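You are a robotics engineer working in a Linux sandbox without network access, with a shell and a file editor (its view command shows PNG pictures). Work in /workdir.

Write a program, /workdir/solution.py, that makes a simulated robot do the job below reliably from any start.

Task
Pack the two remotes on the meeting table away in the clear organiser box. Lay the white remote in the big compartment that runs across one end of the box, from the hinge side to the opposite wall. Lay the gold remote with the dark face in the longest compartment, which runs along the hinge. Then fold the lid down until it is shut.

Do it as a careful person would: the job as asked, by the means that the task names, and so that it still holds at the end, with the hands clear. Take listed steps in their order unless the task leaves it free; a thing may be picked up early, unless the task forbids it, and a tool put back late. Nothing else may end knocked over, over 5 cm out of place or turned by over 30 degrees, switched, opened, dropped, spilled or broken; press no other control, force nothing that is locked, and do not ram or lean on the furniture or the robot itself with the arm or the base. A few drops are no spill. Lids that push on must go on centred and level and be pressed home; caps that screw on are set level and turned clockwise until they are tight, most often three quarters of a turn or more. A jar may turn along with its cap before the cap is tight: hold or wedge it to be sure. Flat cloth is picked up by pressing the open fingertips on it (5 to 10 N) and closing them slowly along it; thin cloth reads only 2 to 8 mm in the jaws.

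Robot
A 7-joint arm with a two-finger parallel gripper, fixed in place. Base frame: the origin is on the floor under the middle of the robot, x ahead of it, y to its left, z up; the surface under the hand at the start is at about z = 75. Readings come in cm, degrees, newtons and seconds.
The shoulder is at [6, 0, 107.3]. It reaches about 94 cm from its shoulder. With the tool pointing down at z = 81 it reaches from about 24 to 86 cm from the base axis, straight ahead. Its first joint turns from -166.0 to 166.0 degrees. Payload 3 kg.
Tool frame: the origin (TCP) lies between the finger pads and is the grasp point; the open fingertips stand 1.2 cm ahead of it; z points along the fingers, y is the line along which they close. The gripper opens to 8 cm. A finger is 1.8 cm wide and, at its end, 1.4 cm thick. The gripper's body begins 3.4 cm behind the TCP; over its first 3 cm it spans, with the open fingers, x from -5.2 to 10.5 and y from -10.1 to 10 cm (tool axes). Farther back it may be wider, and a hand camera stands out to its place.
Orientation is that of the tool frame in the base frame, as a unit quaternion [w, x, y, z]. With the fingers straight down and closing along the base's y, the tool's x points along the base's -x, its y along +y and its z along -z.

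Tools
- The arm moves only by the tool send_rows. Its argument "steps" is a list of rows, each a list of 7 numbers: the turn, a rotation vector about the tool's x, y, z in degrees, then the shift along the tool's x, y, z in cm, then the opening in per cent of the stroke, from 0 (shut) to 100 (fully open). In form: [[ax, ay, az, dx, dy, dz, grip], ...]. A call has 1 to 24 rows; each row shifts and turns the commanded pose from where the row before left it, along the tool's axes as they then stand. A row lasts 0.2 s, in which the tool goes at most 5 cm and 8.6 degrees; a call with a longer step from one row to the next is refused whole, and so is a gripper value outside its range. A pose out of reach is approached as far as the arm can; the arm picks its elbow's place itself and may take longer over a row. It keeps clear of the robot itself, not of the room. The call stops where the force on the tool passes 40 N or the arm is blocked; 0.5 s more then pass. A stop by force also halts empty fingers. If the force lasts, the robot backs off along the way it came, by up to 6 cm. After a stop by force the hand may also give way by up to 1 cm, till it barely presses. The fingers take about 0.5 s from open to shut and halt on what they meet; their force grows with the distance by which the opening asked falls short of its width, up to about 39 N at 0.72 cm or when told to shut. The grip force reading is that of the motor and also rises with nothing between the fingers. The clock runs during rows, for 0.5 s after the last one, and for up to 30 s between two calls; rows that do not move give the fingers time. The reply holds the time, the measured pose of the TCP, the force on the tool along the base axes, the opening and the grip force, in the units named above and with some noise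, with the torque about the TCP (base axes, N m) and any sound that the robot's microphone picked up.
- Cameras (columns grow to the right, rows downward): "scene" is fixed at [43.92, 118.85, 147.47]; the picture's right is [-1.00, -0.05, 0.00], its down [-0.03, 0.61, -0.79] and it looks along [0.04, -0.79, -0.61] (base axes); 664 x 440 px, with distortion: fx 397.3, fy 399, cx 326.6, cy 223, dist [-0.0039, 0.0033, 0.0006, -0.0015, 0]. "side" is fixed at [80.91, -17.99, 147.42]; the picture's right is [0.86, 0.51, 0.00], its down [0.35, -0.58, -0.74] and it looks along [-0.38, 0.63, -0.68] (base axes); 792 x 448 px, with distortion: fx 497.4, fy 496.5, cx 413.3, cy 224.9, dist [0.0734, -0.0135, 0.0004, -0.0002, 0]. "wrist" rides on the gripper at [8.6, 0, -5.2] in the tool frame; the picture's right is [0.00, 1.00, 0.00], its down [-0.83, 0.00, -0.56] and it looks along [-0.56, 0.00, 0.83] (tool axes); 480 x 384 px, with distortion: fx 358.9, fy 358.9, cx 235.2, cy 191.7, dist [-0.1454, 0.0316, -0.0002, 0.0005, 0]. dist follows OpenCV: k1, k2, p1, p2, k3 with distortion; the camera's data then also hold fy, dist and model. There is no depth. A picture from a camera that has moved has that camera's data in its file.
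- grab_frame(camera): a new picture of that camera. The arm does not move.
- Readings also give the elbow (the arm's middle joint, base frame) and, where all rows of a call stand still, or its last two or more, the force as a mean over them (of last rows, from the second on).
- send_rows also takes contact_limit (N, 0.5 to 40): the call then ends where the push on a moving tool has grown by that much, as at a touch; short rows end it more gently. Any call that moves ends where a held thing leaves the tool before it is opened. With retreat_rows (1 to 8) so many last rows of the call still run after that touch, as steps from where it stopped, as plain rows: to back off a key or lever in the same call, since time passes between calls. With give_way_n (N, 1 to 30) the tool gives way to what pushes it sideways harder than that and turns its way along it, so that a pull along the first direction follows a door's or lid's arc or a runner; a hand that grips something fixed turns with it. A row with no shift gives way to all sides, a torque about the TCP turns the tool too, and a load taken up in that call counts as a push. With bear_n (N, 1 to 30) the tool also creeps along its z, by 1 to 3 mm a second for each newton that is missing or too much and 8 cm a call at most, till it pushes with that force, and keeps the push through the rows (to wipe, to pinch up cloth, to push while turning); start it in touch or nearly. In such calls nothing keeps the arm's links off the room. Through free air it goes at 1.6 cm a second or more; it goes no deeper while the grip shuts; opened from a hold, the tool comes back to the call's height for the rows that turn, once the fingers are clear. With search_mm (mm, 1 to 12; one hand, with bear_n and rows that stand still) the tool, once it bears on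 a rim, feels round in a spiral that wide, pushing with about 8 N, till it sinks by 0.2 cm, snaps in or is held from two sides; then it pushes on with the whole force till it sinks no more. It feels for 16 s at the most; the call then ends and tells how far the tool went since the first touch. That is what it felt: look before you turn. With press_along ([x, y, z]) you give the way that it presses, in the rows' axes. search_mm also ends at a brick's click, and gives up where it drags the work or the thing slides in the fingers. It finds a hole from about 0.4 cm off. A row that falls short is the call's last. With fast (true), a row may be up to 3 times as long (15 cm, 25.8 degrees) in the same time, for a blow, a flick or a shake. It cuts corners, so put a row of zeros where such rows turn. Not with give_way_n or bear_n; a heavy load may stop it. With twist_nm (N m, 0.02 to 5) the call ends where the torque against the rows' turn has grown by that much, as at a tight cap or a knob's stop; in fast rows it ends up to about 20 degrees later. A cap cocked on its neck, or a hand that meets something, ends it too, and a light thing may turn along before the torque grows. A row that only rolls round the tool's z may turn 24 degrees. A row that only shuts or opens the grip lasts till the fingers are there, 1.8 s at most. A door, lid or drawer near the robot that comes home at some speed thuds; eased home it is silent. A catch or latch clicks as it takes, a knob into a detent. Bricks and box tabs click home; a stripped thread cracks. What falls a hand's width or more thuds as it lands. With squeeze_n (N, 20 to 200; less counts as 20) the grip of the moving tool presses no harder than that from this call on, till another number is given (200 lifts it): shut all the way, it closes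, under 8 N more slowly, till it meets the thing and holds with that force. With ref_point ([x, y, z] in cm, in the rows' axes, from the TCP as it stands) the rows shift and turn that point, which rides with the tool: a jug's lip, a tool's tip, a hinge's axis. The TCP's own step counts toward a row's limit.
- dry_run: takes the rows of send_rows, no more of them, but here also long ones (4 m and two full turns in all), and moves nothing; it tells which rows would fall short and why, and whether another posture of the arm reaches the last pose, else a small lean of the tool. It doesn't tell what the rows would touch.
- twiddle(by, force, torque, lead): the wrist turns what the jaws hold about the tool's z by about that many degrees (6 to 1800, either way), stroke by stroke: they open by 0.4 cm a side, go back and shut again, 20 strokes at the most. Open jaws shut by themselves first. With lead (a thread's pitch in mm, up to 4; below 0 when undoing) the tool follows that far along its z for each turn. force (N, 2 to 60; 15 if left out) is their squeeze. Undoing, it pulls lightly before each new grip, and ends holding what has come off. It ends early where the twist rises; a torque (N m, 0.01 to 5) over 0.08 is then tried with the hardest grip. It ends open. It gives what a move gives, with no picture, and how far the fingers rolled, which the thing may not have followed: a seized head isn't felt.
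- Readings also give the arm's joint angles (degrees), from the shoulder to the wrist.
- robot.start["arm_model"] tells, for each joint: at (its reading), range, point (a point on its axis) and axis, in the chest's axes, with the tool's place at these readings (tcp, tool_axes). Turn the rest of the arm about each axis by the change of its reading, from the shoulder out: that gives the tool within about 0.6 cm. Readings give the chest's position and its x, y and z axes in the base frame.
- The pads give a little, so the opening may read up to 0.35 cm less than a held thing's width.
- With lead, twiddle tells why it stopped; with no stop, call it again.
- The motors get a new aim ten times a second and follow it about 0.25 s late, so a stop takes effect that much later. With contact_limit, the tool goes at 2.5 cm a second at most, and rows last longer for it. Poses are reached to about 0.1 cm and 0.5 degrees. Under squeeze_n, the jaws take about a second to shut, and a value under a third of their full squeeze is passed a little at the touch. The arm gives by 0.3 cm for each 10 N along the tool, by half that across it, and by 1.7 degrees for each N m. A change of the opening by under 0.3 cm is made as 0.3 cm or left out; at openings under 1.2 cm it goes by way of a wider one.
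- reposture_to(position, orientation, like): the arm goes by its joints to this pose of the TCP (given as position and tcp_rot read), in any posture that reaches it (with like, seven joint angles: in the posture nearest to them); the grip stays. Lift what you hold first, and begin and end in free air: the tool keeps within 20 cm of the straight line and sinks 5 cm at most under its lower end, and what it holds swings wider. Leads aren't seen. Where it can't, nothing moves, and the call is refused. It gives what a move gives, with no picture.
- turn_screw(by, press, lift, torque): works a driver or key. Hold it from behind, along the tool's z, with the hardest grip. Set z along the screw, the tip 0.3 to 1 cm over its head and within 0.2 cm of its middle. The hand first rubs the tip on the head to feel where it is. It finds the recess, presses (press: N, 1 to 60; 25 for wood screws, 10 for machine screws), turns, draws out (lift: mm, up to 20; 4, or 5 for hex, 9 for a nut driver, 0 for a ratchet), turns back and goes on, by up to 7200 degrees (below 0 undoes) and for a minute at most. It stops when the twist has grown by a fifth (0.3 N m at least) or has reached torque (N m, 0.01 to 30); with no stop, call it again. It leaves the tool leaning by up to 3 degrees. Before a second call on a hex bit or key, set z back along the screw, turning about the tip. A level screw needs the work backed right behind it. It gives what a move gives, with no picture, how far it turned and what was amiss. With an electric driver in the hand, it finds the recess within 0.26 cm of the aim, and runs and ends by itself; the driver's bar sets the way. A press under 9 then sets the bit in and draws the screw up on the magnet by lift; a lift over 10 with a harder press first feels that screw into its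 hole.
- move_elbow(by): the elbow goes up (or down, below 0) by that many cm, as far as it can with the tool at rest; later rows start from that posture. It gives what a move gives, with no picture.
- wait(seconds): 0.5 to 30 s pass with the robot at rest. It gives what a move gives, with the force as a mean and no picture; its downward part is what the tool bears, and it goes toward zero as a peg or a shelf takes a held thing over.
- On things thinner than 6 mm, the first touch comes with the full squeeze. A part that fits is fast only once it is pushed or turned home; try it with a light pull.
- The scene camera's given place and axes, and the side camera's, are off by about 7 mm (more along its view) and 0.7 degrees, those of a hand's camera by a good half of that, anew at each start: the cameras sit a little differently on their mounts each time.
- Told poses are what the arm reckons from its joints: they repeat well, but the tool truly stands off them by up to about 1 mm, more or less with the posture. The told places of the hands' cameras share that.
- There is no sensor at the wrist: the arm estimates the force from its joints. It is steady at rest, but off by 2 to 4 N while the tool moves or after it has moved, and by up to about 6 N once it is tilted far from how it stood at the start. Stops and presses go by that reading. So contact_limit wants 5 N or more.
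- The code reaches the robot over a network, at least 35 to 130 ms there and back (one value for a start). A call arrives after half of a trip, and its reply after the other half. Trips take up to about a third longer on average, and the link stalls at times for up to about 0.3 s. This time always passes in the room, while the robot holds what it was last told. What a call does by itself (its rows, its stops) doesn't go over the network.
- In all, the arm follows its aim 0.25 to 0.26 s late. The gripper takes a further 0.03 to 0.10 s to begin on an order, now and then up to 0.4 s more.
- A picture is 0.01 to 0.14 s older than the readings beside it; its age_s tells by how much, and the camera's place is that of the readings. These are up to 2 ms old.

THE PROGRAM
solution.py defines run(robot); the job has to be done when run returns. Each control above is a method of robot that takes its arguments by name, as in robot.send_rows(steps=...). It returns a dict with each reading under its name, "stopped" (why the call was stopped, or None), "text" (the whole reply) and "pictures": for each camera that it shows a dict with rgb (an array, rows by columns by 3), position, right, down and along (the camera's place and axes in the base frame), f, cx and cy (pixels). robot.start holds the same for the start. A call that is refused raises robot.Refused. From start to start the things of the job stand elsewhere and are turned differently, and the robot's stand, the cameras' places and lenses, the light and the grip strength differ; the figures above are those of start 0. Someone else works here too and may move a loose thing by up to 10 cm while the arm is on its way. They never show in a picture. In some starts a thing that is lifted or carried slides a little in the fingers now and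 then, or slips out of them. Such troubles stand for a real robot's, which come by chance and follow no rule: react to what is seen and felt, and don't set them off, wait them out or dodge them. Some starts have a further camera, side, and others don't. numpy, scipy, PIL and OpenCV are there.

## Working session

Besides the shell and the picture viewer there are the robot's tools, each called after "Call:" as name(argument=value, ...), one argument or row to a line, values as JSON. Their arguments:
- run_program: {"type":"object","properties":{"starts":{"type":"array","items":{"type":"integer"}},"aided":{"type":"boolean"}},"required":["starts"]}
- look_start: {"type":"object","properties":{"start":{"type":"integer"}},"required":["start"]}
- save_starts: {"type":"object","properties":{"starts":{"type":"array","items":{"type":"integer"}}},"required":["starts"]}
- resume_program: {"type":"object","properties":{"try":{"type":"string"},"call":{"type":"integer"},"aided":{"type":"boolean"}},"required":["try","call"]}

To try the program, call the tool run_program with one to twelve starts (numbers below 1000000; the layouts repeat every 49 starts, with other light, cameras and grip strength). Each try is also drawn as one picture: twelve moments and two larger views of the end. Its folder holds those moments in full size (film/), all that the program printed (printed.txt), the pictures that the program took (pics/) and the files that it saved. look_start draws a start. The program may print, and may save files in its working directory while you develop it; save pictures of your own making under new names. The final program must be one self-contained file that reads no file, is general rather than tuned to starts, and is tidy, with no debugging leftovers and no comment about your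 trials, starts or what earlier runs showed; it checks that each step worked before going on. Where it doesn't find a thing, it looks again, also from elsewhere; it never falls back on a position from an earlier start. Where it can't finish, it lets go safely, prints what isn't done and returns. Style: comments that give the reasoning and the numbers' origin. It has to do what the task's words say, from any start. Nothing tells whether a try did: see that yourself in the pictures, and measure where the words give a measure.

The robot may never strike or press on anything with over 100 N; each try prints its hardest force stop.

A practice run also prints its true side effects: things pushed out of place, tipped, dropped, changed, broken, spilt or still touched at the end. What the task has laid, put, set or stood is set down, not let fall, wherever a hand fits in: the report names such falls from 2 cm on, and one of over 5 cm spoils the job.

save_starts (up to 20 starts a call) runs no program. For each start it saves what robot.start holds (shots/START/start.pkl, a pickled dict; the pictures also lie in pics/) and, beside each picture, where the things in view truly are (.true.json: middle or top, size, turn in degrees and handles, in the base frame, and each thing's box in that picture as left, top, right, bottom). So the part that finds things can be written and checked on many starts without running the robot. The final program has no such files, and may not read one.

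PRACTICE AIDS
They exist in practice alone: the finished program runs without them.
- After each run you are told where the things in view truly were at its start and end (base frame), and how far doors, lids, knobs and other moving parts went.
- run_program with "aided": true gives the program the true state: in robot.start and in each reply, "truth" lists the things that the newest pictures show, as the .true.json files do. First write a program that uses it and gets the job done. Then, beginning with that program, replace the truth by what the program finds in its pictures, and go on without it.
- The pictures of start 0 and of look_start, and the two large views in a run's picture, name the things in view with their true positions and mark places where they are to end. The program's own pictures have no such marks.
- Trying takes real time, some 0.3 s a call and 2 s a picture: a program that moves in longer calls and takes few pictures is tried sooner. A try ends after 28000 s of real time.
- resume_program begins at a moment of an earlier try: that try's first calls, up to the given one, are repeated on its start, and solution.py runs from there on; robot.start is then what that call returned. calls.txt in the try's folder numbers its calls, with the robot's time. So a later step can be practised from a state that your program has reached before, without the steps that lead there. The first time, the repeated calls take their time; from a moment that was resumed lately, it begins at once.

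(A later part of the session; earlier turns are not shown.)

```bash
cd /workdir; cat dev/src/40_room.py dev/src/50_plan.py
```

```text
# ---------------------------------------------------------------- clearances

HINGE = np.array([10.35, 0, 80.3])
LIP, LIP_V = 20.4, 3.6  # the lips beside the latch: how far from the hinge, and where along v
FOLDED = 0.0
STANDING = 86.0  # the hinge's friction holds the lid only from about 84 to 89 degrees
FALLEN = 191.7  # a jolt tips it backwards, until its front edge lies on the table
DOWN = np.diag([1.0, -1.0, -1.0])  # tool pointing down, the camera towards +x
# Middle and half sizes of each remote's compartment, and the direction of its length.
BAYS = {"white": (np.array([0.25, 11.58, 0]), (9.25, 5.0), 0),
        "gold": (np.array([4.68, -5.1, 0]), (4.8, 11.5), 90)}


def lid_frame(box, angle):
    """On the hinge, x from the lid's front edge to the hinge, z out of its top."""
    return box @ Pose(HINGE, turn([0, angle, 0]))


def lid_has_fallen(shot, box):
    """Whether both side edges of the lid show behind the box, as a step from blue-grey to wood."""
    blueness = cv2.GaussianBlur(shot.blueness, (0, 0), 1)
    within, beside = (shot.sample(blueness, lid_frame(box, FALLEN)(sheet(np.arange(-17, -2.5, 0.5), [-v, v], 0.5)))
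                      for v in (16.4, 18.3))
    return (within - beside > 0.06).mean() > 0.7  # the standing lid gives at most half of that


def loop(x0, x1, y0, y1, z, step):
    """Points round a level rectangle."""
    xs, ys = (np.linspace(a, b, int(np.ceil(abs(b - a) / step)) + 1) for a, b in ((x0, x1), (y0, y1)))
    return np.r_[grid(xs, [y0, y1], [z]), grid([x0, x1], ys[1:-1], [z]).reshape(-1, 3)]


def loft(*cuts):
    """Points all over a part of the hand, given by cuts across the tool's z as
    (x from, x to, half width, distance behind the TCP).  No wall of the box fits between them."""
    cuts = np.array(cuts, float)
    between = [np.linspace(a, b, int(np.ceil(np.abs(b - a).max())) + 1)[1:] for a, b in zip(cuts, cuts[1:])]
    return np.concatenate([loop(x0, x1, -y, y, -back, 1.0) for x0, x1, y, back in np.vstack([cuts[:1], *between])])


# The gripper's housing, a box on it, and the camera with its bracket, measured in pictures and by touch.
HOUSING = np.r_[
    loft((-1.8, 1.8, 9.2, 3.4), (-1.3, 1.3, 10.05, 4.3), (-2.3, 2.3, 9.5, 4.6), (-2.2, 2.2, 10.1, 5.6),
         (-3.2, 3.2, 9.3, 6.6), (-2.9, 2.9, 10.1, 8.6), (-3.2, 3.2, 8.2, 10.6)),
    loft((-5.2, -3, 1.8, 4.5), (-5.2, -3, 1.8, 9.3)),
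    loft((3, 6, 1.7, 5)),
    loft((6.3, 6.3, 1.7, 5), (7.3, 7.3, 1.7, 3.7), (9.7, 9.7, 1.7, 5), (11.2, 11.2, 1.7, 7.3), (9, 9, 1.7, 8.8))]


def finger_points(opening):
    """The fingers, 1.4 thick at the tips, widen outwards to 2.55 at their roots."""
    zs = np.arange(1.2, -3.4, -0.35)
    thick = np.interp(-zs, [-1.2, 0.3, 2.2], [1.4, 1.45, 2.55])
    edges = [grid([-0.9, 0.9], [opening / 2, opening / 2 + t], [z]) for z, t in zip(zs, thick)]
    finger = np.concatenate(edges + [loop(-0.9, 0.9, opening / 2, opening / 2 + 1.4, 1.2, 0.5)])
    return np.r_[finger, finger * [1, -1, 1]]


def remote_points(remote):
    x, y = remote.length / 2, remote.width / 2
    return np.r_[loop(-x, x, -y, y, 0, 0.5), loop(-x, x, -y, y, -THICK, 0.5)]


def wrist(tool):
    """The wrist's middle, 20.7 behind the TCP and 8.8 aside towards the shoulder; and that way."""
    z = tool.R[..., 2]
    back = tool.p - 20.7 * z
    inward = SHOULDER - back
    inward = unit(inward - z * (inward * z).sum(axis=-1, keepdims=True))
    return back + 8.8 * inward, inward


def heading(tool):
    """The hand's roll on the wrist: 0 with the camera towards the robot."""
    inward, x = wrist(tool)[1], tool.R[..., 0]
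    sine = (np.cross(x, inward) * tool.R[..., 2]).sum(axis=-1)
    return wrap(np.degrees(np.arctan2(sine, (x * inward).sum(axis=-1))) - 45) + 45


def aimed(p, z, roll):
    """The tool at p, pointing along z, with the given heading."""
    x = turn(-z * roll) @ wrist(Pose(p, np.c_[z, z, z]))[1]
    return Pose(p, np.c_[x, np.cross(z, x), z])


def stretch(tool):
    return np.linalg.norm(wrist(tool)[0] - SHOULDER, axis=-1)


def overreach(tool):
    """Above 0 where the arm can't take a pose.  By its joint ranges the wrist gets from
    20 to 71.9 from the shoulder, and the heading from -119 to 209."""
    span = stretch(tool)
    return np.max([span - 71.4, 21 - span, (np.abs(heading(tool) - 45) - 155) / 5], axis=0)


def within_reach(tool):
    """The same pose, shifted level towards or away from the shoulder as far as needed."""
    outward = unit((tool.p - SHOULDER) * [1, 1, 0])
    for _ in range(5):
        tool = tool.moved(outward * (np.clip(stretch(tool), 23, 71) - stretch(tool)))
    return tool


def arm_points(tool):
    """Middles of balls of radius 5.5 that cover wrist and forearm, with the elbow up."""
    joint = wrist(tool)[0]
    way = unit(SHOULDER - joint)
    span = np.clip(np.linalg.norm(SHOULDER - joint, axis=-1, keepdims=True), 20, 72)
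    cosine = (span ** 2 + 39.3 ** 2 - 32.7 ** 2) / (2 * span * 39.3)  # forearm and upper arm
    forearm = way * cosine + unit(UP - way * way[:, 2:]) * np.sqrt(np.maximum(1 - cosine ** 2, 0))
    hand = tool([[0, 0, -14], [0, -4, -14], [0, 0, -18], [0, 0, -22]])
    return np.concatenate([hand, joint[:, None] + forearm[:, None] * np.c_[[0, 5, 10, 16, 22]]], axis=1)


def prism(side, z, low, high):
    """Distance from a body that spans low to high in z and whose outline is side away."""
    return beyond(side, np.maximum(z - high, low - z))


class Room:
    """What is known to stand on the table."""

    lid_top = 1.45

    def __init__(self, box, lid):
        self.box, self.lid = box, lid
        self.remotes = {}

    def with_lid(self, lid):
        room = Room(self.box, lid)
        room.remotes = self.remotes
        return room

    def box_gap(self, points):
        q = self.box.local(points)
        side = np.minimum(np.abs(outside(q - BOX_MIDDLE, BOX_HALF, 2)) - 0.25, off_dividers(q) - 0.08)
        return prism(side, q[..., 2], 0, RIM + 0.05)

    def lid_gap(self, points):
        """The lid is a tray; a hand touches its inside 0.9 behind the plane of its edge.

        Its thin wall can pass between the hand's points, and the least push on it far from
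        the hinge tips the lid; so the wall counts as nearer, by 0.6 at the front edge.
        """
        q = lid_frame(self.box, self.lid).local(points)
        side = outside(q - [-10.1, 0, 0], (9.75, 17.2), 2)
        latch = outside(q - [-20.4, 0, 0], (0.8, 2.2), 0)
        wall = prism(np.abs(side + 0.15) - 0.15, q[..., 2], 0, 1.45) + 0.03 * np.clip(q[..., 0], -20, 0)
        return np.min([prism(side, q[..., 2], 0.9, self.lid_top), prism(latch, q[..., 2], -2.2, 1), wall], axis=0)

    def remote_gap(self, points, but=None):
        gap = np.full(points.shape[:-1], np.inf)
        for remote in (WHITE, GOLD):
            if remote.name in self.remotes and not (but and but.name == remote.name):
                q = self.remotes[remote.name].local(points)
                gap = np.minimum(gap, prism(outline(remote, q), q[..., 2], -THICK, 0))
        return gap

    def gap(self, points, but=None):
        lid_gap = self.lid_gap(points) - 0.2  # a touch would topple the lid
        return np.min([self.box_gap(points), lid_gap, self.remote_gap(points, but)], axis=0)

    def clearance(self, tools, opening, remote=None, held=None):
        """Least gap of hand, arm and a held remote for each of a stack of tool poses."""
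        hand = tools(np.r_[HOUSING, finger_points(opening)])
        gaps = [self.gap(hand, remote), hand[:, :len(HOUSING), 2] - TABLE,
                self.gap(arm_points(tools), remote) - 5.7]
        if held is not None:
            load = tools(held(remote_points(remote)))
            # It may slide round in the fingers on the way, by up to about 9 degrees.
            droop = 0.16 * np.linalg.norm((load - tools.p[:, None])[..., :2], axis=-1, keepdims=True)
            gaps += [self.gap(load - droop * UP, remote), load[..., 2] - TABLE + 0.5]
        return np.concatenate(gaps, axis=1).min(axis=1)


class Bay(Room):
    """The room made solid around one compartment and behind the lid, so that a search
    for a pose in it always feels which way is out."""

    lid_top = 40

    def __init__(self, room, remote):
        super().__init__(room.box, room.lid)
        self.middle, self.half, _ = BAYS[remote.name]

    def box_gap(self, points):
        q = self.box.local(points)
        return beyond(-outside(q - self.middle, self.half, 0.5), q[..., 2] - RIM - 0.05)
# ---------------------------------------------------------------- plans

SAFE = 0.3  # least gap: the box is known to about 0.15, the tool to 0.1
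RELEASE = 0.5  # how much wider than a remote the fingers open inside the box
HIGH = 107.0  # a TCP height that passes over the standing lid, whose latch is at 102
ALOFT = 115.0  # high enough for a move by the joints, which may sag 5 cm
LIFT = 6.5  # takes a remote from the table to 1 above the box's rim
ROOMY = 1.2  # a gap that allows for cut corners in quick moves
FORK_GAP = 5.2  # keeps the upper finger 0.5 over the shut lid while the lower one is under its lip

Grip = namedtuple("Grip", "tool opening along bite blind lean")
# How the hand takes the lid: the greatest lean, the lip's v, and the camera's side.  The more
# the finger leans the less the lip slides off it, but beyond 55 the housing meets the table.
Hold = namedtuple("Hold", "lean v side")
HOLDS = [Hold(*hold) for hold in itertools.product((54, 48, 42), (LIP_V, -LIP_V), (-1, 1))]


def blend(a, b, t):
    """A pose between two others; the hand rolls the way that its last joint allows."""
    roll = heading(a) + t * (heading(b) - heading(a))
    return aimed(a.p + t * (b.p - a.p), unit(a.R[:, 2] + t * (b.R[:, 2] - a.R[:, 2])), roll)


def fill(poses, step, swing):
    """The way through poses in steps of at most that length and about that turn."""
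    way = []
    for a, b in zip(poses, poses[1:]):
        least = max(a.apart(b)[0] / step, abs(heading(b) - heading(a)) / swing, 1)
        for count in np.ceil(least * 1.3 ** np.arange(18)).astype(int):
            part = [blend(a, b, (i + 1) / count) for i in range(count)]
            if max(last.apart(pose)[1] for last, pose in zip([a] + part, part)) < 1.2 * swing:
                break
        way += part
    return way


def plan_escape(room, tool, opening, remote=None, held=None):
    """A pose with room around it, reached by a short straight move that comes no nearer to anything."""
    now = room.clearance(stack([tool]), opening, remote, held)[0]
    if now >= ROOMY:
        return tool

    def cost(end):
        steps = Pose(np.linspace(tool.p, end.p, 13)[1:], np.tile(tool.R, (12, 1, 1)))
        gaps = room.clearance(steps, opening, remote, held)
        return 10 * max(now - gaps.min(), 0) - min(gaps[-1], ROOMY) + 0.03 * tool.apart(end)[0]

    shifts = grid([-6, -3, -0.6, 0, 3], [-3, 0, 3], [0, 1, 3, 7]) @ room.box.R.T
    return min((within_reach(tool.moved(shift)) for shift in shifts), key=cost)


def plan_route(room, start, end, *hand):
    """The lowest clear way between two poses: straight, by a point before the box, or over it."""
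    def at_least(tool, z):
        return within_reach(tool.moved(UP * (z - tool.p[2]))) if tool.p[2] < z - 0.1 else tool

    if np.all(np.less(start.apart(end), (3, 15))):
        gaps = room.clearance(stack([start] + fill([start, end], 0.3, 2)), *hand)
        if gaps.min() > min(gaps[0], gaps[-1], 1.0) - 0.1:
            return [end]
    first, last = plan_escape(room, start, *hand), plan_escape(room, end, *hand)
    least = min(1.0, room.clearance(stack([first, last]), *hand).min() - 0.1)
    low, high = sorted([first.p[2], last.p[2]])
    for z in sorted({max(z, low) for z in (low, low + 2, low + 4, high, 90, 96, HIGH, HIGH + 6)}):
        a, b = at_least(first, z), at_least(last, z)
        middle = blend(a, b, 0.5)
        vias = [room.box([u, v, middle.p[2]]) for u, v in ((-10, 12), (-6, -4), (-18, 0), (-8, 27), (-20, 22))]
        vias.sort(key=lambda p: np.linalg.norm(p - middle.p))
        for via in [[]] + [[aimed(p, middle.R[:, 2], heading(middle))] for p in vias]:
            steps = stack(fill([first, a, *via, b, last], 0.7, 4))
            if (overreach(steps).max() < max(overreach(start), 0) + 0.3
                    and room.clearance(steps, *hand).min() >= least):
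                way = [start, first, a, *via, b, last, end]
                return [pose for before, pose in zip(way, way[1:]) if pose is not before]
    return None


def plan_grips(room, remote, pose, sure=False):
    """Clear grips across a remote's width that are in reach, the best first.

    A grip near an end leaves the other end free to go into the box first.  Pitching the
    tool gains reach; a slight roll or a shallow bite lifts the hand over the box's rim.
    With sure, only plain deep grips count, and only with room to spare.
    """
    end = remote.length / 2 - 1.25  # the pads just fit between here and the rounded corners
    choices = ([-1, 1], [0, -10, 10, -20, 20], [0], [1.6]) if sure else (
        [-1, -0.75, -0.5, 0, 0.5, 0.75, 1], [0, -10, 10, -20, 20, -28, 28, -35, 35],
        [0, -3, 3, -6, 6, -9, 9], [1.6, 1.35, 1.15, 0.9, 0.7])
    along, pitch, roll, depth, flip = grid(*choices, [0, 180]).T
    R = tilted(0, pitch, roll) @ tilted(flip, 0, 0) @ DOWN
    tips = (grid([-0.9, 0.9], [-remote.width / 2, remote.width / 2], [1.2]) @ np.swapaxes(R, 1, 2))[..., 2]
    p = np.c_[along * end - 0.6 * R[:, 0, 2], 0 * along, -depth - tips.min(axis=1)]
    bite = depth - remote.width * np.abs(R[:, 2, 1])  # of the higher finger
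    tools = pose @ Pose(p, R)
    blind = R[:, 0, 0] * along > 0  # the camera looks at the short end and misses a slide
    cost = (3 * (1.6 - bite) + 1 - np.abs(along) + 0.02 * np.abs(pitch) + 0.03 * np.abs(roll) + 1.5 * blind
            + 0.2 * np.maximum(overreach(tools) + 3, 0) + 0.002 * np.abs(heading(tools) - 45))
    usable = (overreach(tools) < -1.5) & ~blind if sure else (overreach(tools) < 0) & (bite > 0.45)
    usable = np.flatnonzero(usable & (stretch(tools.moved(LIFT * UP)) > 22.5))  # it must lift straight up
    housing = Pose(p, R).only(usable)(HOUSING)
    usable = usable[beyond(outline(remote, housing), housing[..., 2]).min(axis=1, initial=9) > 0.5]
    found = []
    for play, risk in ((2.0, 0), (1.1, 0.3), (RELEASE + 0.1, 1.0))[:1 if sure else 3]:
        if usable.size:
            clear = room.clearance(tools.only(usable), remote.width + play, remote) >= (1.0 if sure else 0.25)
            found += [(cost[i] + risk, Grip(tools.only(i), remote.width + play, along[i], bite[i], blind[i],
                                            pitch[i] * np.sign(along[i]))) for i in usable[clear]]
            usable = usable[~clear]
    return [grip for _, grip in sorted(found, key=lambda entry: entry[0])]


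def plan_presses(room, remote, pose):
    """Tool poses with the shut fingertips on a remote's display or logo, clear of its keys,
    and for each a cost: flat tips hold the remote best against turning."""
    end, yaw, pitch, roll = grid([-1, 1], range(0, 360, 15), range(-40, 41, 10), range(-30, 31, 10)).T
    R = tilted(yaw, pitch, roll) @ DOWN
    hand = np.r_[finger_points(0), HOUSING] @ np.swapaxes(R, 1, 2)
    low = hand[..., 2:].min(axis=1, keepdims=True)
    touching = hand[..., 2:] < low + 0.05
    p = np.outer(end, [remote.length / 2 - 1.3, 0, 0]) - (hand * touching).sum(axis=1) / touching.sum(axis=1)
    hand += p[:, None]
    first, last = remote.keys
    keys = outside(hand - [(first + last) / 2, 0, 0], ((last - first) / 2, remote.width / 2), 0)
    tools = pose @ Pose(p, R)
    usable = np.flatnonzero((beyond(keys, hand[..., 2] - 0.1).min(axis=1) > 0.5) & (overreach(tools) < 0))
    usable = usable[room.clearance(tools.only(usable), 0, remote) > SAFE]
    return tools.only(usable), (0.03 * np.abs(pitch) + 0.06 * np.abs(roll))[usable]


def plan_slide(room, remote, pose, wood):
    """A press and a short straight drag over bare table that bring a remote to where it
    has a sure grip."""
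    presses, cost = plan_presses(room, remote, pose)
    body = pose(remote_points(remote))
    least = min(room.gap(body, remote).min() - 0.1, 1.0)
    options = []
    for shift in grid(range(-26, 27, 2), range(-26, 27, 2), [0]):
        length = np.linalg.norm(shift)
        swept = body + np.linspace(0, 1, int(length / 1.5) + 2)[:, None, None] * shift
        if 0 < length < 27 and room.gap(swept, remote).min() > least:
            new = swept[outline(remote, pose.local(swept)) > 2]
            options.append((length + (150 * wood.doubt(new) if new.size else 0), length, shift))
    for _, length, shift in sorted(options, key=lambda option: option[0]):
        if not plan_grips(room, remote, pose.moved(shift), sure=True):
            continue
        # Pulled by its leading end a remote follows; pushed, it may swing round.
        rank = cost - unit((presses.p - pose.p) * [1, 1, 0]) @ shift / length
        usable = np.argsort(rank)
        for part in np.linspace(1, 0, int(length / 2) + 2):
            tools = presses.only(usable).moved(part * shift)
            if usable.size:
                usable = usable[(overreach(tools) < 0) & (room.clearance(tools, 0, remote) > SAFE)]
        for i in usable[:4]:
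            yield presses.only(i), shift


def plan_staging(room, remote, ending, wood):
    """The tool poses ending, given in the frame of the remote as they leave it, so placed that it
    lies on bare table near its compartment and has a sure grip while the lid stands."""
    u, v, yaw = grid(range(-24, 13, 3), range(-24, 43, 3), range(0, 360, 30)).T
    places = room.box @ Pose(np.c_[u, v, 0 * u + FACE], tilted(yaw, 0, 0))
    trail = 1 + 0.5 * (len(ending) > 1)  # one that is turned over trails along the table
    bodies = places(remote_points(remote) * [trail, 1, 1])
    apart = np.minimum(room.gap(bodies, remote), outside(room.box.local(bodies) - BOX_MIDDLE, BOX_HALF, 2))
    reach = np.max([overreach(places @ tool) for tool in ending], axis=0)
    cost = np.linalg.norm(np.c_[u, v] - BAYS[remote.name][0][:2], axis=1)
    for i in sorted(np.flatnonzero((reach < -2) & (apart.min(axis=1) > 2)),
                    key=lambda i: cost[i] + 150 * wood.doubt(bodies[i])):
        tools = [places.only(i) @ tool for tool in ending]
        if (room.clearance(stack(tools), remote.width + 2, remote).min() > SAFE
                and plan_grips(room.with_lid(STANDING), remote, places.only(i), sure=True)):
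            yield tools


def plan_flip(remote, held):
    """Tool poses that turn a remote end over end, in the frame of the remote as they leave it.

    It hangs just past upright, its free end on the table.  The hand sinks and draws away a third
    faster than it tips, so that it trails, cannot jam, and turns between the pads until it lies.
    The hand straightens meanwhile, to keep the camera off the table.
    """
    down_it = held.R[:, 0] * np.sign(held.R[0, 0])
    length = held.p @ down_it + remote.length / 2
    tip = np.radians(np.linspace(6, 84, 14))
    height = np.maximum(length * np.cos(tip), 1.7)  # the fingertips reach 1.35 under the TCP
    lean = np.minimum(96 - np.degrees(np.arcsin(down_it[2])), np.interp(height, [1.7, 10.5], [10, 76]))
    x = length * (1 - 1.3 * (1 - np.sin(tip))) - remote.length / 2
    return [Pose(np.array([x, 0, z - THICK]), tilted(0, lean, 0) @ DOWN) for x, z, lean in zip(x, height, lean)]


def settled(held):
    """A remote's pose in the tool's frame once the pads have squared and centred it."""
    x, y = unit(held.R[:, 0] * [1, 0, 1]), np.array([0, np.sign(held.R[1, 1]), 0])
    return Pose(held.p * [1, 0, 1], np.c_[x, y, np.cross(x, y)])


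def fall(pose):
    """How far a remote's middle sinks from this pose until it lies on the box's floor."""
    return pose.p[..., 2] - (pose.R[..., 2, 2] + 1) * THICK / 2 - FLOOR


def plan_layings(room, remote, held):
    """The lowest laying of a held remote into its compartment either way round, as (fall, tool pose).

    The fingers' roots barely fit between the walls, and the hand is too wide to stand
    upright beside the lid.  So the remote goes in aslant, its free end on the floor.
    """
    bay, body = Bay(room, remote), remote_points(remote)
    direction = BAYS[remote.name][2]
    slack = bay.half - np.roll([remote.length / 2 + 1.2, remote.width / 2], direction // 90)

    def judge(x, way):
        u, v, yaw, slope, roll = x
        R = tilted(direction + way + yaw, slope, roll)
        z = FLOOR + 0.1 - (body @ np.swapaxes(R, 1, 2))[..., 2].min(axis=1)
        laid = room.box @ Pose(bay.middle + np.c_[u, v, z], R)
        tools = laid @ held.inverse()
        gap = np.minimum(bay.clearance(tools, remote.width + RELEASE), bay.gap(laid(body)).min(axis=1) - 0.3)
        return fall(laid), np.maximum(SAFE - gap, overreach(tools) + 0.5), tools

    def cost(x, way):
        height, lack, _ = judge(x, way)
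        return height + 0.02 * np.abs(x[2]) + 0.02 * np.abs(x[4]) + 20 * np.maximum(lack, 0)

    found = []
    for way in (0, 180):
        x = differential_evolution(cost, [(-s, s) for s in slack] + [(-12, 12), (-36, 36), (-38, 38)], (way,),
                                   maxiter=80, tol=0.005, seed=0, polish=False, vectorized=True,
                                   updating="deferred").x
        height, lack, tools = judge(x[:, None], way)
        if lack[0] < 0.03 and height[0] < 4.3:
            found.append((height[0], Pose(tools.p[0], tools.R[0])))
    return found


def fork(box, angle, hold, deep, back=0.0):
    """The tool with the lid's front edge between its open fingers and a lip on the lower one.

    The lip is a ledge 0.5 wide on the lid's wall.  With deep 0 the fingertip just reaches that
    wall; more goes further in along the fingers.  back takes the lower finger off the lip.
    """
    R = box.R @ tilted(0, -min(hold.lean, 96 - angle), 0) @ tilted(90 * hold.side, 0, 0) @ DOWN
    lip = lid_frame(box, angle)([-LIP, hold.v, 0.15])
    return Pose(lip + R @ [0, (FORK_GAP / 2 - back) * hold.side, deep - 0.62], R)


def plan_swing(box, hold, down):
    """The way from above the standing lid to before the shut one, or the reverse.

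    The lid clings to the pad and the box slides very easily, so the finger keeps to the lip's
    circle.  Going down it starts deep, for the upper finger to tip the lid by its top face.
    Going up it keeps off the lid's wall, which would tip the box, and allows for the 0.4 by
    which the empty box creeps; it leaves along the fingers, so as not to drag the lid.
    """
    angles = np.r_[-3, 0, 2, 5, np.linspace(8, STANDING + (-1.5 if down else 0.7), 14)]
    depths = np.interp(angles, *(([2, 8, 50, 73], [0.05, 0.6, 0.6, 1.6]) if down else ([45, 72], [0, -0.18])))
    arc = [fork(box, angle, hold, deep) for angle, deep in zip(angles, depths)]
    way = [arc[0].moved(box.R @ [-3, 0, 1.5]), arc[0].moved(box.R @ [-1.5, 0, 0]), *arc]
    if down:
        return [fork(box, STANDING, hold, deep, back=1.8) for deep in (-5, depths[-1])] + way[::-1]
    return way + [fork(box, angles[-1], hold, deep) for deep in (-1.5, -5)]


def plan_raise(box, side, skew):
    """The way on which one finger raises a fallen lid by its edge on one side until it stands.

    The finger goes under it 6.2 from the hinge: further out only its tip fits, and much nearer it
    would tip the box.  The skew keeps the other finger off the lid.  The hand leans more as soon as
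    the table allows, so that the edge stays on the finger.  Near the top, where the lid hardly
    presses, the finger slides outwards; there its own error turns the lid least.  It goes on
    by 1, or 3.5 degrees, as the box creeps away from it and the edge rides on its thinner tip.
    """
    arc = []
    for angle in np.linspace(FALLEN, STANDING - 3.5, 23):
        lean, radius = np.interp(angle, [150, 180, FALLEN], [70, 61, 52]), np.interp(angle, [92, 112], [17, 6.2])
        R = box.R @ tilted(side * (90 + skew), lean, 0) @ tilted(180, 0, 0) @ DOWN
        edge = lid_frame(box, angle)([-radius, side * 17.2, Room.lid_top])
        deep = np.interp(angle, [130, FALLEN], [1.0, 0.35])
        arc.append(Pose(edge - R @ [0.9, side * (FORK_GAP / 2 + 1.4), -deep], R))
    outward, backward = box.R @ [0, side, 0], box.R @ [1, 0, 0]
    return [arc[0].moved(2.5 * outward + 4 * UP), arc[0].moved(2.5 * outward), *arc,
            arc[-1].moved(backward + 0.5 * outward), arc[-1].moved(2 * backward + 4 * outward)]
```

```bash
cd /workdir; cat dev/src/20_box.py dev/src/60_arm.py; cat dev/x51.py dev/build.sh dev/t63.py
```

```text
# ---------------------------------------------------------------- the box

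# The box's measures, taken from calibrated pictures of it.
RIM = 80.44
FLOOR = 75.2
BOX_MIDDLE, BOX_HALF = np.array([0.25, 0, 0]), (9.45, 16.85)
DIVIDERS = [((-0.23, -16.3), (-0.23, 6.2)), ((-8.7, 6.52), (9.1, 6.52)),
            ((-8.7, -8.29), (-0.5, -8.29)), ((-8.7, -0.37), (-0.5, -0.37))]
RINGS = list(itertools.product((-6.01, 6.53), (-13.38, 13.43)))  # moulded in the floor
RING_RADIUS, RING_TOP = 1.36, 75.34


def off_dividers(points):
    return np.min([outside(points[..., :2] - np.add(a, b) / 2, np.subtract(b, a) / 2, 0)
                   for a, b in DIVIDERS], axis=0)


def box_stencil(points):
    """Bright thin lines along rim and dividers; greyer inside than the wood around."""
    rim = outside(points - BOX_MIDDLE, BOX_HALF, 2)
    lines = sum(share(np.exp(-(d / 0.3) ** 2)) - share(np.exp(-(d / 0.9) ** 2))
                for d in (rim, off_dividers(points)))
    return lines, share(rim < -1) - share((rim > 1) & (rim < 4) & (points[..., 0] < 6))


def scan_box(shot, near=None):
    """Places, how well the box fits one picture at each of them, and at which yaw."""
    if near is None:
        xs, ys, yaws = np.arange(-15, 105, 0.3), np.arange(-95, 95, 0.3), np.arange(-135, 135, 2.5)
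    else:
        xs, ys = near.p[:2, None] + np.arange(-33, 33, 0.3)
        yaws = near.yaw + np.arange(-40, 41, 2.0)
    area = sheet(xs, ys, RIM)
    blue, grey = shot.sample(shot.tone[..., 2].copy(), area), shot.sample(shot.blueness, area)
    lines = np.tanh((blue - smooth(blue, 2.5)) / 0.04)
    grey = np.tanh((grey - np.nanmedian(grey)) / 0.2) * 0.3
    return (area * [1, 1, 0], *scan(area, [lines, grey], box_stencil, 23, yaws))


def spot_box(shot, near=None):
    """Likely poses of the box in one picture, to about 1 cm, as (score, pose)."""
    return peaks(*scan_box(shot, near), 3, 4)


def box_marks():
    """Points on the box's thin bright lines, and each line's direction there."""
    points, ways = [], []
    for a, b in DIVIDERS:
        line = np.linspace([*a, RIM], [*b, RIM], int(np.linalg.norm(np.subtract(a, b)) * 2))
        points += list(line)
        ways += [unit(line[1] - line[0])] * len(line)
    for middle, angle in itertools.product(RINGS, range(0, 360, 18)):
        spoke = level(*middle, RING_TOP, angle)
        points.append(spoke([RING_RADIUS, 0, 0]))
        ways.append(spoke.R[:, 1])
    return np.array(points), np.array(ways)


def profiles(shot, image, points, ways, offsets):
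    """Cuts through image across lines: pixels, unit normals and values at offsets."""
    at = shot.pixels(points)
    along = shot.pixels(points + 0.05 * ways) - at
    along /= np.linalg.norm(along, axis=1, keepdims=True) + 1e-9
    normal = along[:, ::-1] * [1, -1]
    cut = at[:, None] + offsets[:, None] * normal[:, None]
    return at, normal, np.mean([pick(image, cut + k * along[:, None]) for k in (-1, 0, 1)], axis=0)


def ridges(shot, points, ways, reach):
    """The bright line within reach pixels of each point: found?, its pixel, its normal."""
    offsets = np.arange(-reach - 2.5, reach + 2.51, 0.25)
    at, normal, cut = profiles(shot, cv2.GaussianBlur(shot.tone[..., 2], (0, 0), 0.7), points, ways, offsets)
    left, middle, right = cut[:, :-20], cut[:, 10:-10], cut[:, 20:]
    # A line is brighter than both its sides, which the edge of a lamp's reflection is not.
    height = np.nan_to_num(middle - np.maximum(left, right))
    best = np.where(height > 0.02, middle - (left + right) / 2, 0).argmax(axis=1)
    found = height[np.arange(len(at)), best] > 0.03
    return found, at + offsets[10 + best, None] * normal, normal


def fit_box(shots, box, fix, calibrate=False):
    """Fit the box's lines to hand-camera pictures: pose, camera fix, share of lines met.

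    With calibrate, and pictures from several sides, the camera's seat on its mount
    (off by about 0.4 cm and 0.4 degrees) is fitted too.  The pictures can hardly tell a turn
    of the box from a swing of the camera round it, so the seat is drawn towards the told one.
    """
    points, ways = box_marks()

    def unpack(x):
        return level(x[0], x[1], 0, x[2]), x[3:] if calibrate else fix

    def misfit(x):
        pose, mount = unpack(x)
        return np.concatenate([((shot.correct(mount).pixels(pose(points)) - at) * normal).sum(axis=1)[found]
                               for shot, (found, at, normal) in zip(shots, seen)])

    def cost(x):
        errors = misfit(x)  # levelled off, so that lines taken for others do not pull
        return np.r_[errors / np.hypot(1, errors / (reach / 3)), 4 * x[3:]]

    x = np.r_[box.p[:2], box.yaw, fix if calibrate else []]
    for reach in (12, 8, 5, 3, 2):
        box, mount = unpack(x)
        seen = [ridges(shot.correct(mount), box(points), ways @ box.R.T, reach) for shot in shots]
        if sum(found.sum() for found, _, _ in seen) < 20:
            return box, fix, 0.0
        x = least_squares(cost, x).x
    return (*unpack(x), (np.abs(misfit(x)) < 0.8).sum() / len(points) / len(shots))
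# ---------------------------------------------------------------- the arm

def plain_posture(tool):
    """Rough joint angles for a tool that points down: the elbow up, the forearm not rolled."""
    return np.array([bearing(tool.p - SHOULDER), 0, 0, 110, 0, 70, -heading(tool)])


class Joints:
    """A model of the arm, to foresee how its joints will run."""

    def __init__(self, start):
        model = {name: np.array(value, float) for name, value in start["arm_model"].items()}
        chest = Pose(np.array(start["chest position"], float), np.transpose(start["chest axes"]))
        self.at, self.range = model["at"], model["range"]
        self.points, self.axes = chest(model["point"]), unit(model["axis"]) @ chest.R.T
        self.tool = chest @ Pose(model["tcp"], model["tool_axes"].T)

    def towards(self, postures, goal):
        """A step of each posture towards a tool pose by the least change, as the arm takes it."""
        link, points, axes = level(0, 0, 0, 0), [], []
        for point, axis, change in zip(self.points, self.axes, (postures - self.at).T):
            R = turn(np.outer(change, axis))
            link = link @ Pose(point - R @ point, R)
            points.append(link([point])[:, 0])
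            axes.append(link.R @ axis)
        tool = link @ self.tool
        motion = np.concatenate([np.cross(axes, tool.p - points) / 100, axes], axis=2).swapaxes(0, 1)
        miss = np.c_[(goal.p - tool.p) / 100, Rotation.from_matrix(goal.R @ tool.R.swapaxes(1, 2)).as_rotvec()]
        change = np.degrees(miss[:, None] @ np.linalg.pinv(motion))[:, 0]
        return postures + change / np.maximum(np.abs(change).max(axis=1, keepdims=True) / 15, 1)

    def margins(self, postures, way):
        """The fewest degrees to spare in any joint as the arm follows a way from each posture.
        Racing joints, as by a straight wrist, count against it."""
        margins = np.full(len(postures), np.inf)
        for pose in fill(way, 1.5, 3):
            last, postures = postures, self.towards(self.towards(postures, pose), pose)
            spare = np.minimum(postures - self.range[:, 0], self.range[:, 1] - postures).min(axis=1)
            margins = np.minimum(margins, spare - np.abs(postures - last).max(axis=1))
        return margins

    def best_start(self, way):
        """The greatest margin along a way, and the posture to start it in."""
        postures = plain_posture(way[0]) + np.outer(range(-80, 81, 8), [-0.8, 0, 1, 0, 0, 0, 0])
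        for _ in range(20):
            postures = self.towards(postures, way[0])
        margins = minimum_filter1d(self.margins(postures, way), 3)  # the arm only comes near a posture
        return margins.max(), postures[margins.argmax()]


class Arm:
    """Moves through poses given in the base frame."""

    def __init__(self, robot):
        self.robot = robot
        self.reading = robot.start
        self.joints = Joints(robot.start)
        self.order = 100.0  # the opening last asked for, in per cent
        self.from_camera = Shot(robot.start["pictures"]["wrist"]).told.inverse() @ self.tool

    @property
    def tool(self):
        w, x, y, z = self.reading["tcp_rot"]
        return Pose(np.array(self.reading["position"], float), Rotation.from_quat([x, y, z, w]).as_matrix())

    @property
    def opening(self):
        return self.reading["grip_width"]

    @property
    def twisted(self):
        """Whether the upper arm or the forearm has rolled far from the plain posture."""
        angles = self.reading["joint angles"]
        return abs(angles[2]) > 28 or abs(angles[4]) > 90

    def rows(self, way):
        return [[*map(float, np.r_[turn_between(a.R, b.R), a.local(b.p)]), self.order]
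                for a, b in zip([self.tool] + way, way)]

    def can(self, poses):
        """Whether the arm itself reaches all along the way through poses."""
        for step in (8, 12, 20, 40, 400):
            way = fill([self.tool] + poses, step, min(step * 4, 100))
            if len(way) <= 24:
                break
        try:
            return "would fall short" not in self.robot.dry_run(steps=self.rows(way[:24]))["text"]
        except self.robot.Refused:
            return False

    def margin(self, poses):
        return self.joints.margins(np.array([self.reading["joint angles"]], float), [self.tool] + poses)[0]

    def send(self, rows, **options):
        """False if the rows ended at a touch that contact_limit was waiting for."""
        self.reading = self.robot.send_rows(steps=rows, **options)
        why = self.reading["stopped"]
        if why and "as much as was asked" not in why:
            raise Mishap(why)
        return not why

    def move(self, poses, step=3.0, exact=True, **options):
        """Go through poses in rows of step cm."""
        way = fill([self.tool] + poses, step, 6.0)
        for first in range(0, len(way), 22):
            part = way[first:first + 22]
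            if not self.send(self.rows(fill([self.tool, part[0]], 4, 7)[:3] + part[1:]), **options):
                return
            miss, twist = self.tool.apart(part[-1])
            if exact and (miss > 1 or twist > 4):
                raise Mishap("the arm fell short of its way")

    def feel(self, pose, step=0.5):
        """Go slowly to a pose but stop at a touch; the distance left.

        The limit lies above the 4 N by which the force reading is off in motion.
        """
        self.move([pose], step, exact=False, contact_limit=7)
        return self.tool.apart(pose)[0]

    def drag(self, shift):
        """Shift level while bearing down with 8 N, which the reading's error cannot undo."""
        count = int(np.ceil(np.linalg.norm(shift) / 0.6))
        rows = [[0, 0, 0, 0, 0, 0, self.order]] * 4 + self.rows([self.tool.moved(shift / count)]) * count
        for first in range(0, len(rows), 24):
            self.send(rows[first:first + 24], bear_n=8, press_along=list(map(float, -self.tool.R[2])))

    def reposture(self, tool, like):
        x, y, z, w = map(float, Rotation.from_matrix(tool.R).as_quat())
        self.reading = self.robot.reposture_to(position=list(map(float, tool.p)), orientation=[w, x, y, z],
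                                               like=list(map(float, like)))

    def open(self, width, rows=1):
        self.order = float(np.clip(width / 8 * 100, 0, 100))
        self.send([[0, 0, 0, 0, 0, 0, self.order]] * rows)

    def shot(self, camera):
        return Shot(self.robot.grab_frame(camera=camera)["pictures"][camera])

    def tool_at(self, shot):
        """The tool's pose in a hand-camera picture; it may have crept since the last reading."""
        return shot.told @ self.from_camera

def run(robot):
    spy = Spy(robot); pics = {}
    for cam in ('scene', 'side', 'wrist'):
        try: pics[cam] = spy.grab_frame(camera=cam)['pictures'][cam]
        except robot.Refused: pass
    spy.start = dict(robot.start, pictures=pics)
    _survey = Job.survey
    def first(self):
        if self.room is None:
            self.room = Room(spy.box(), STANDING); self.untwist()
        _survey(self)
    Job.survey = first
    _run(spy)
#!/bin/bash
cd /workdir/dev; python3 - "$@" <<'P'
import glob,sys,re
s='\n\n'.join(open(f).read().rstrip('\n')+'\n' for f in sorted(glob.glob('src/*.py')))
if sys.argv[1:]!=['final']: s+=open('tail.py').read()+''.join(open(f).read() for f in sys.argv[1:])
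else: s=re.sub(r'(?m)^ *log\(.*\n','',s)
compile(s,'s','exec'); open('../solution.py','w').write(s); print(s.count('\n'),'lines')
P
import data,json,numpy as np,cv2,sys,time
g=data.load(); g['log']=print; globals().update(g)
np.set_printoptions(precision=2,suppress=True,linewidth=200)
def rd(f):
    d=json.load(open(f+'.json')); d['rgb']=cv2.imread(f+'.png')[...,::-1]; return Shot(d)
R='../runs/061_start222/pics/'; box=level(53.48,31.0,0,0)
box,fix,met=fit_box([rd(R+f+'_wrist') for f in ('006','008','012')],box,np.zeros(6),True)
bay=box@level(*BAYS['gold'][0],90)
print('truth back',bay.local([60.9,30.25,77.5]))
for f in ('166','171','174'):
    t=time.time(); print(f)
    print([(round(l,2),s is GOLD,bay.local(p.p)) for l,s,p in fit_standing([rd(R+f+'_wrist').correct(fix)],GOLD,bay)],time.time()-t)
```

```bash
cd /workdir; ls runs | tail -30; ls runs/061_start222 runs/061_start222/film; tail -20 runs/061_start222/printed.txt; sed -n 120,180p runs/061_start222/calls.txt | cut -c1-150
```

```text
055_start211
056_start203
057_start201
058_start201
059_start201
060_start203
061_start212
061_start213
061_start214
061_start215
061_start216
061_start217
061_start218
061_start219
061_start220
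061_start221
061_start222
061_start223
062_start224
062_start225
062_start226
062_start227
062_start228
062_start229
062_start230
062_start231
062_start232
062_start233
062_start234
062_start235
runs/061_start222:
calls.txt
film
film.png
pics
printed.txt
solution.py

runs/061_start222/film:
00_0s.png
01_25s.png
02_59s.png
03_77s.png
04_102s.png
05_156s.png
06_231s.png
07_277s.png
08_350s.png
09_492s.png
10_625s.png
11_772s.png
Mishap: stopped in row 19: the held thing left the tool; the commanded pose is now the measured one
Mishap: stopped in row 7: the held thing left the tool; the commanded pose is now the measured one
Giving up: the gold remote was not found
Not done: the gold remote is not in its compartment; the lid is not shut
120 277.5 s send_rows
121 277.6 s dry_run
122 281.0 s send_rows
123 281.1 s grab_frame
124 282.8 s send_rows
125 284.8 s send_rows
126 286.2 s send_rows
127 286.3 s grab_frame
128 287.8 s send_rows
129 287.9 s grab_frame
130 287.9 s grab_frame
131 288.9 s grab_frame
132 290.4 s dry_run
133 295.4 s send_rows
134 298.4 s send_rows
135 300.3 s send_rows
136 301.0 s send_rows
137 301.3 s dry_run
138 303.9 s send_rows
139 305.9 s reposture_to
140 305.9 s dry_run
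141 308.1 s send_rows
142 309.2 s send_rows
143 309.3 s grab_frame
144 312.4 s grab_frame
145 312.4 s grab_frame
146 318.9 s dry_run
147 319.9 s send_rows
148 320.0 s grab_frame
149 321.6 s dry_run
150 325.0 s send_rows
151 325.0 s grab_frame
152 350.5 s dry_run
153 353.8 s send_rows
154 353.9 s grab_frame
155 355.2 s dry_run
156 358.6 s send_rows
157 358.6 s grab_frame
158 382.8 s dry_run
159 387.3 s send_rows
160 387.3 s grab_frame
161 388.6 s dry_run
162 392.3 s send_rows
163 392.3 s grab_frame
164 416.0 s dry_run
165 420.9 s send_rows
166 425.9 s send_rows
167 426.8 s send_rows
168 426.9 s grab_frame
169 428.4 s dry_run
170 431.8 s send_rows
171 431.8 s grab_frame
172 455.7 s dry_run
173 460.0 s send_rows
174 460.0 s grab_frame
175 461.5 s dry_run
176 465.8 s send_rows
177 465.8 s grab_frame
178 491.9 s dry_run
179 495.4 s send_rows
180 495.4 s grab_frame
```

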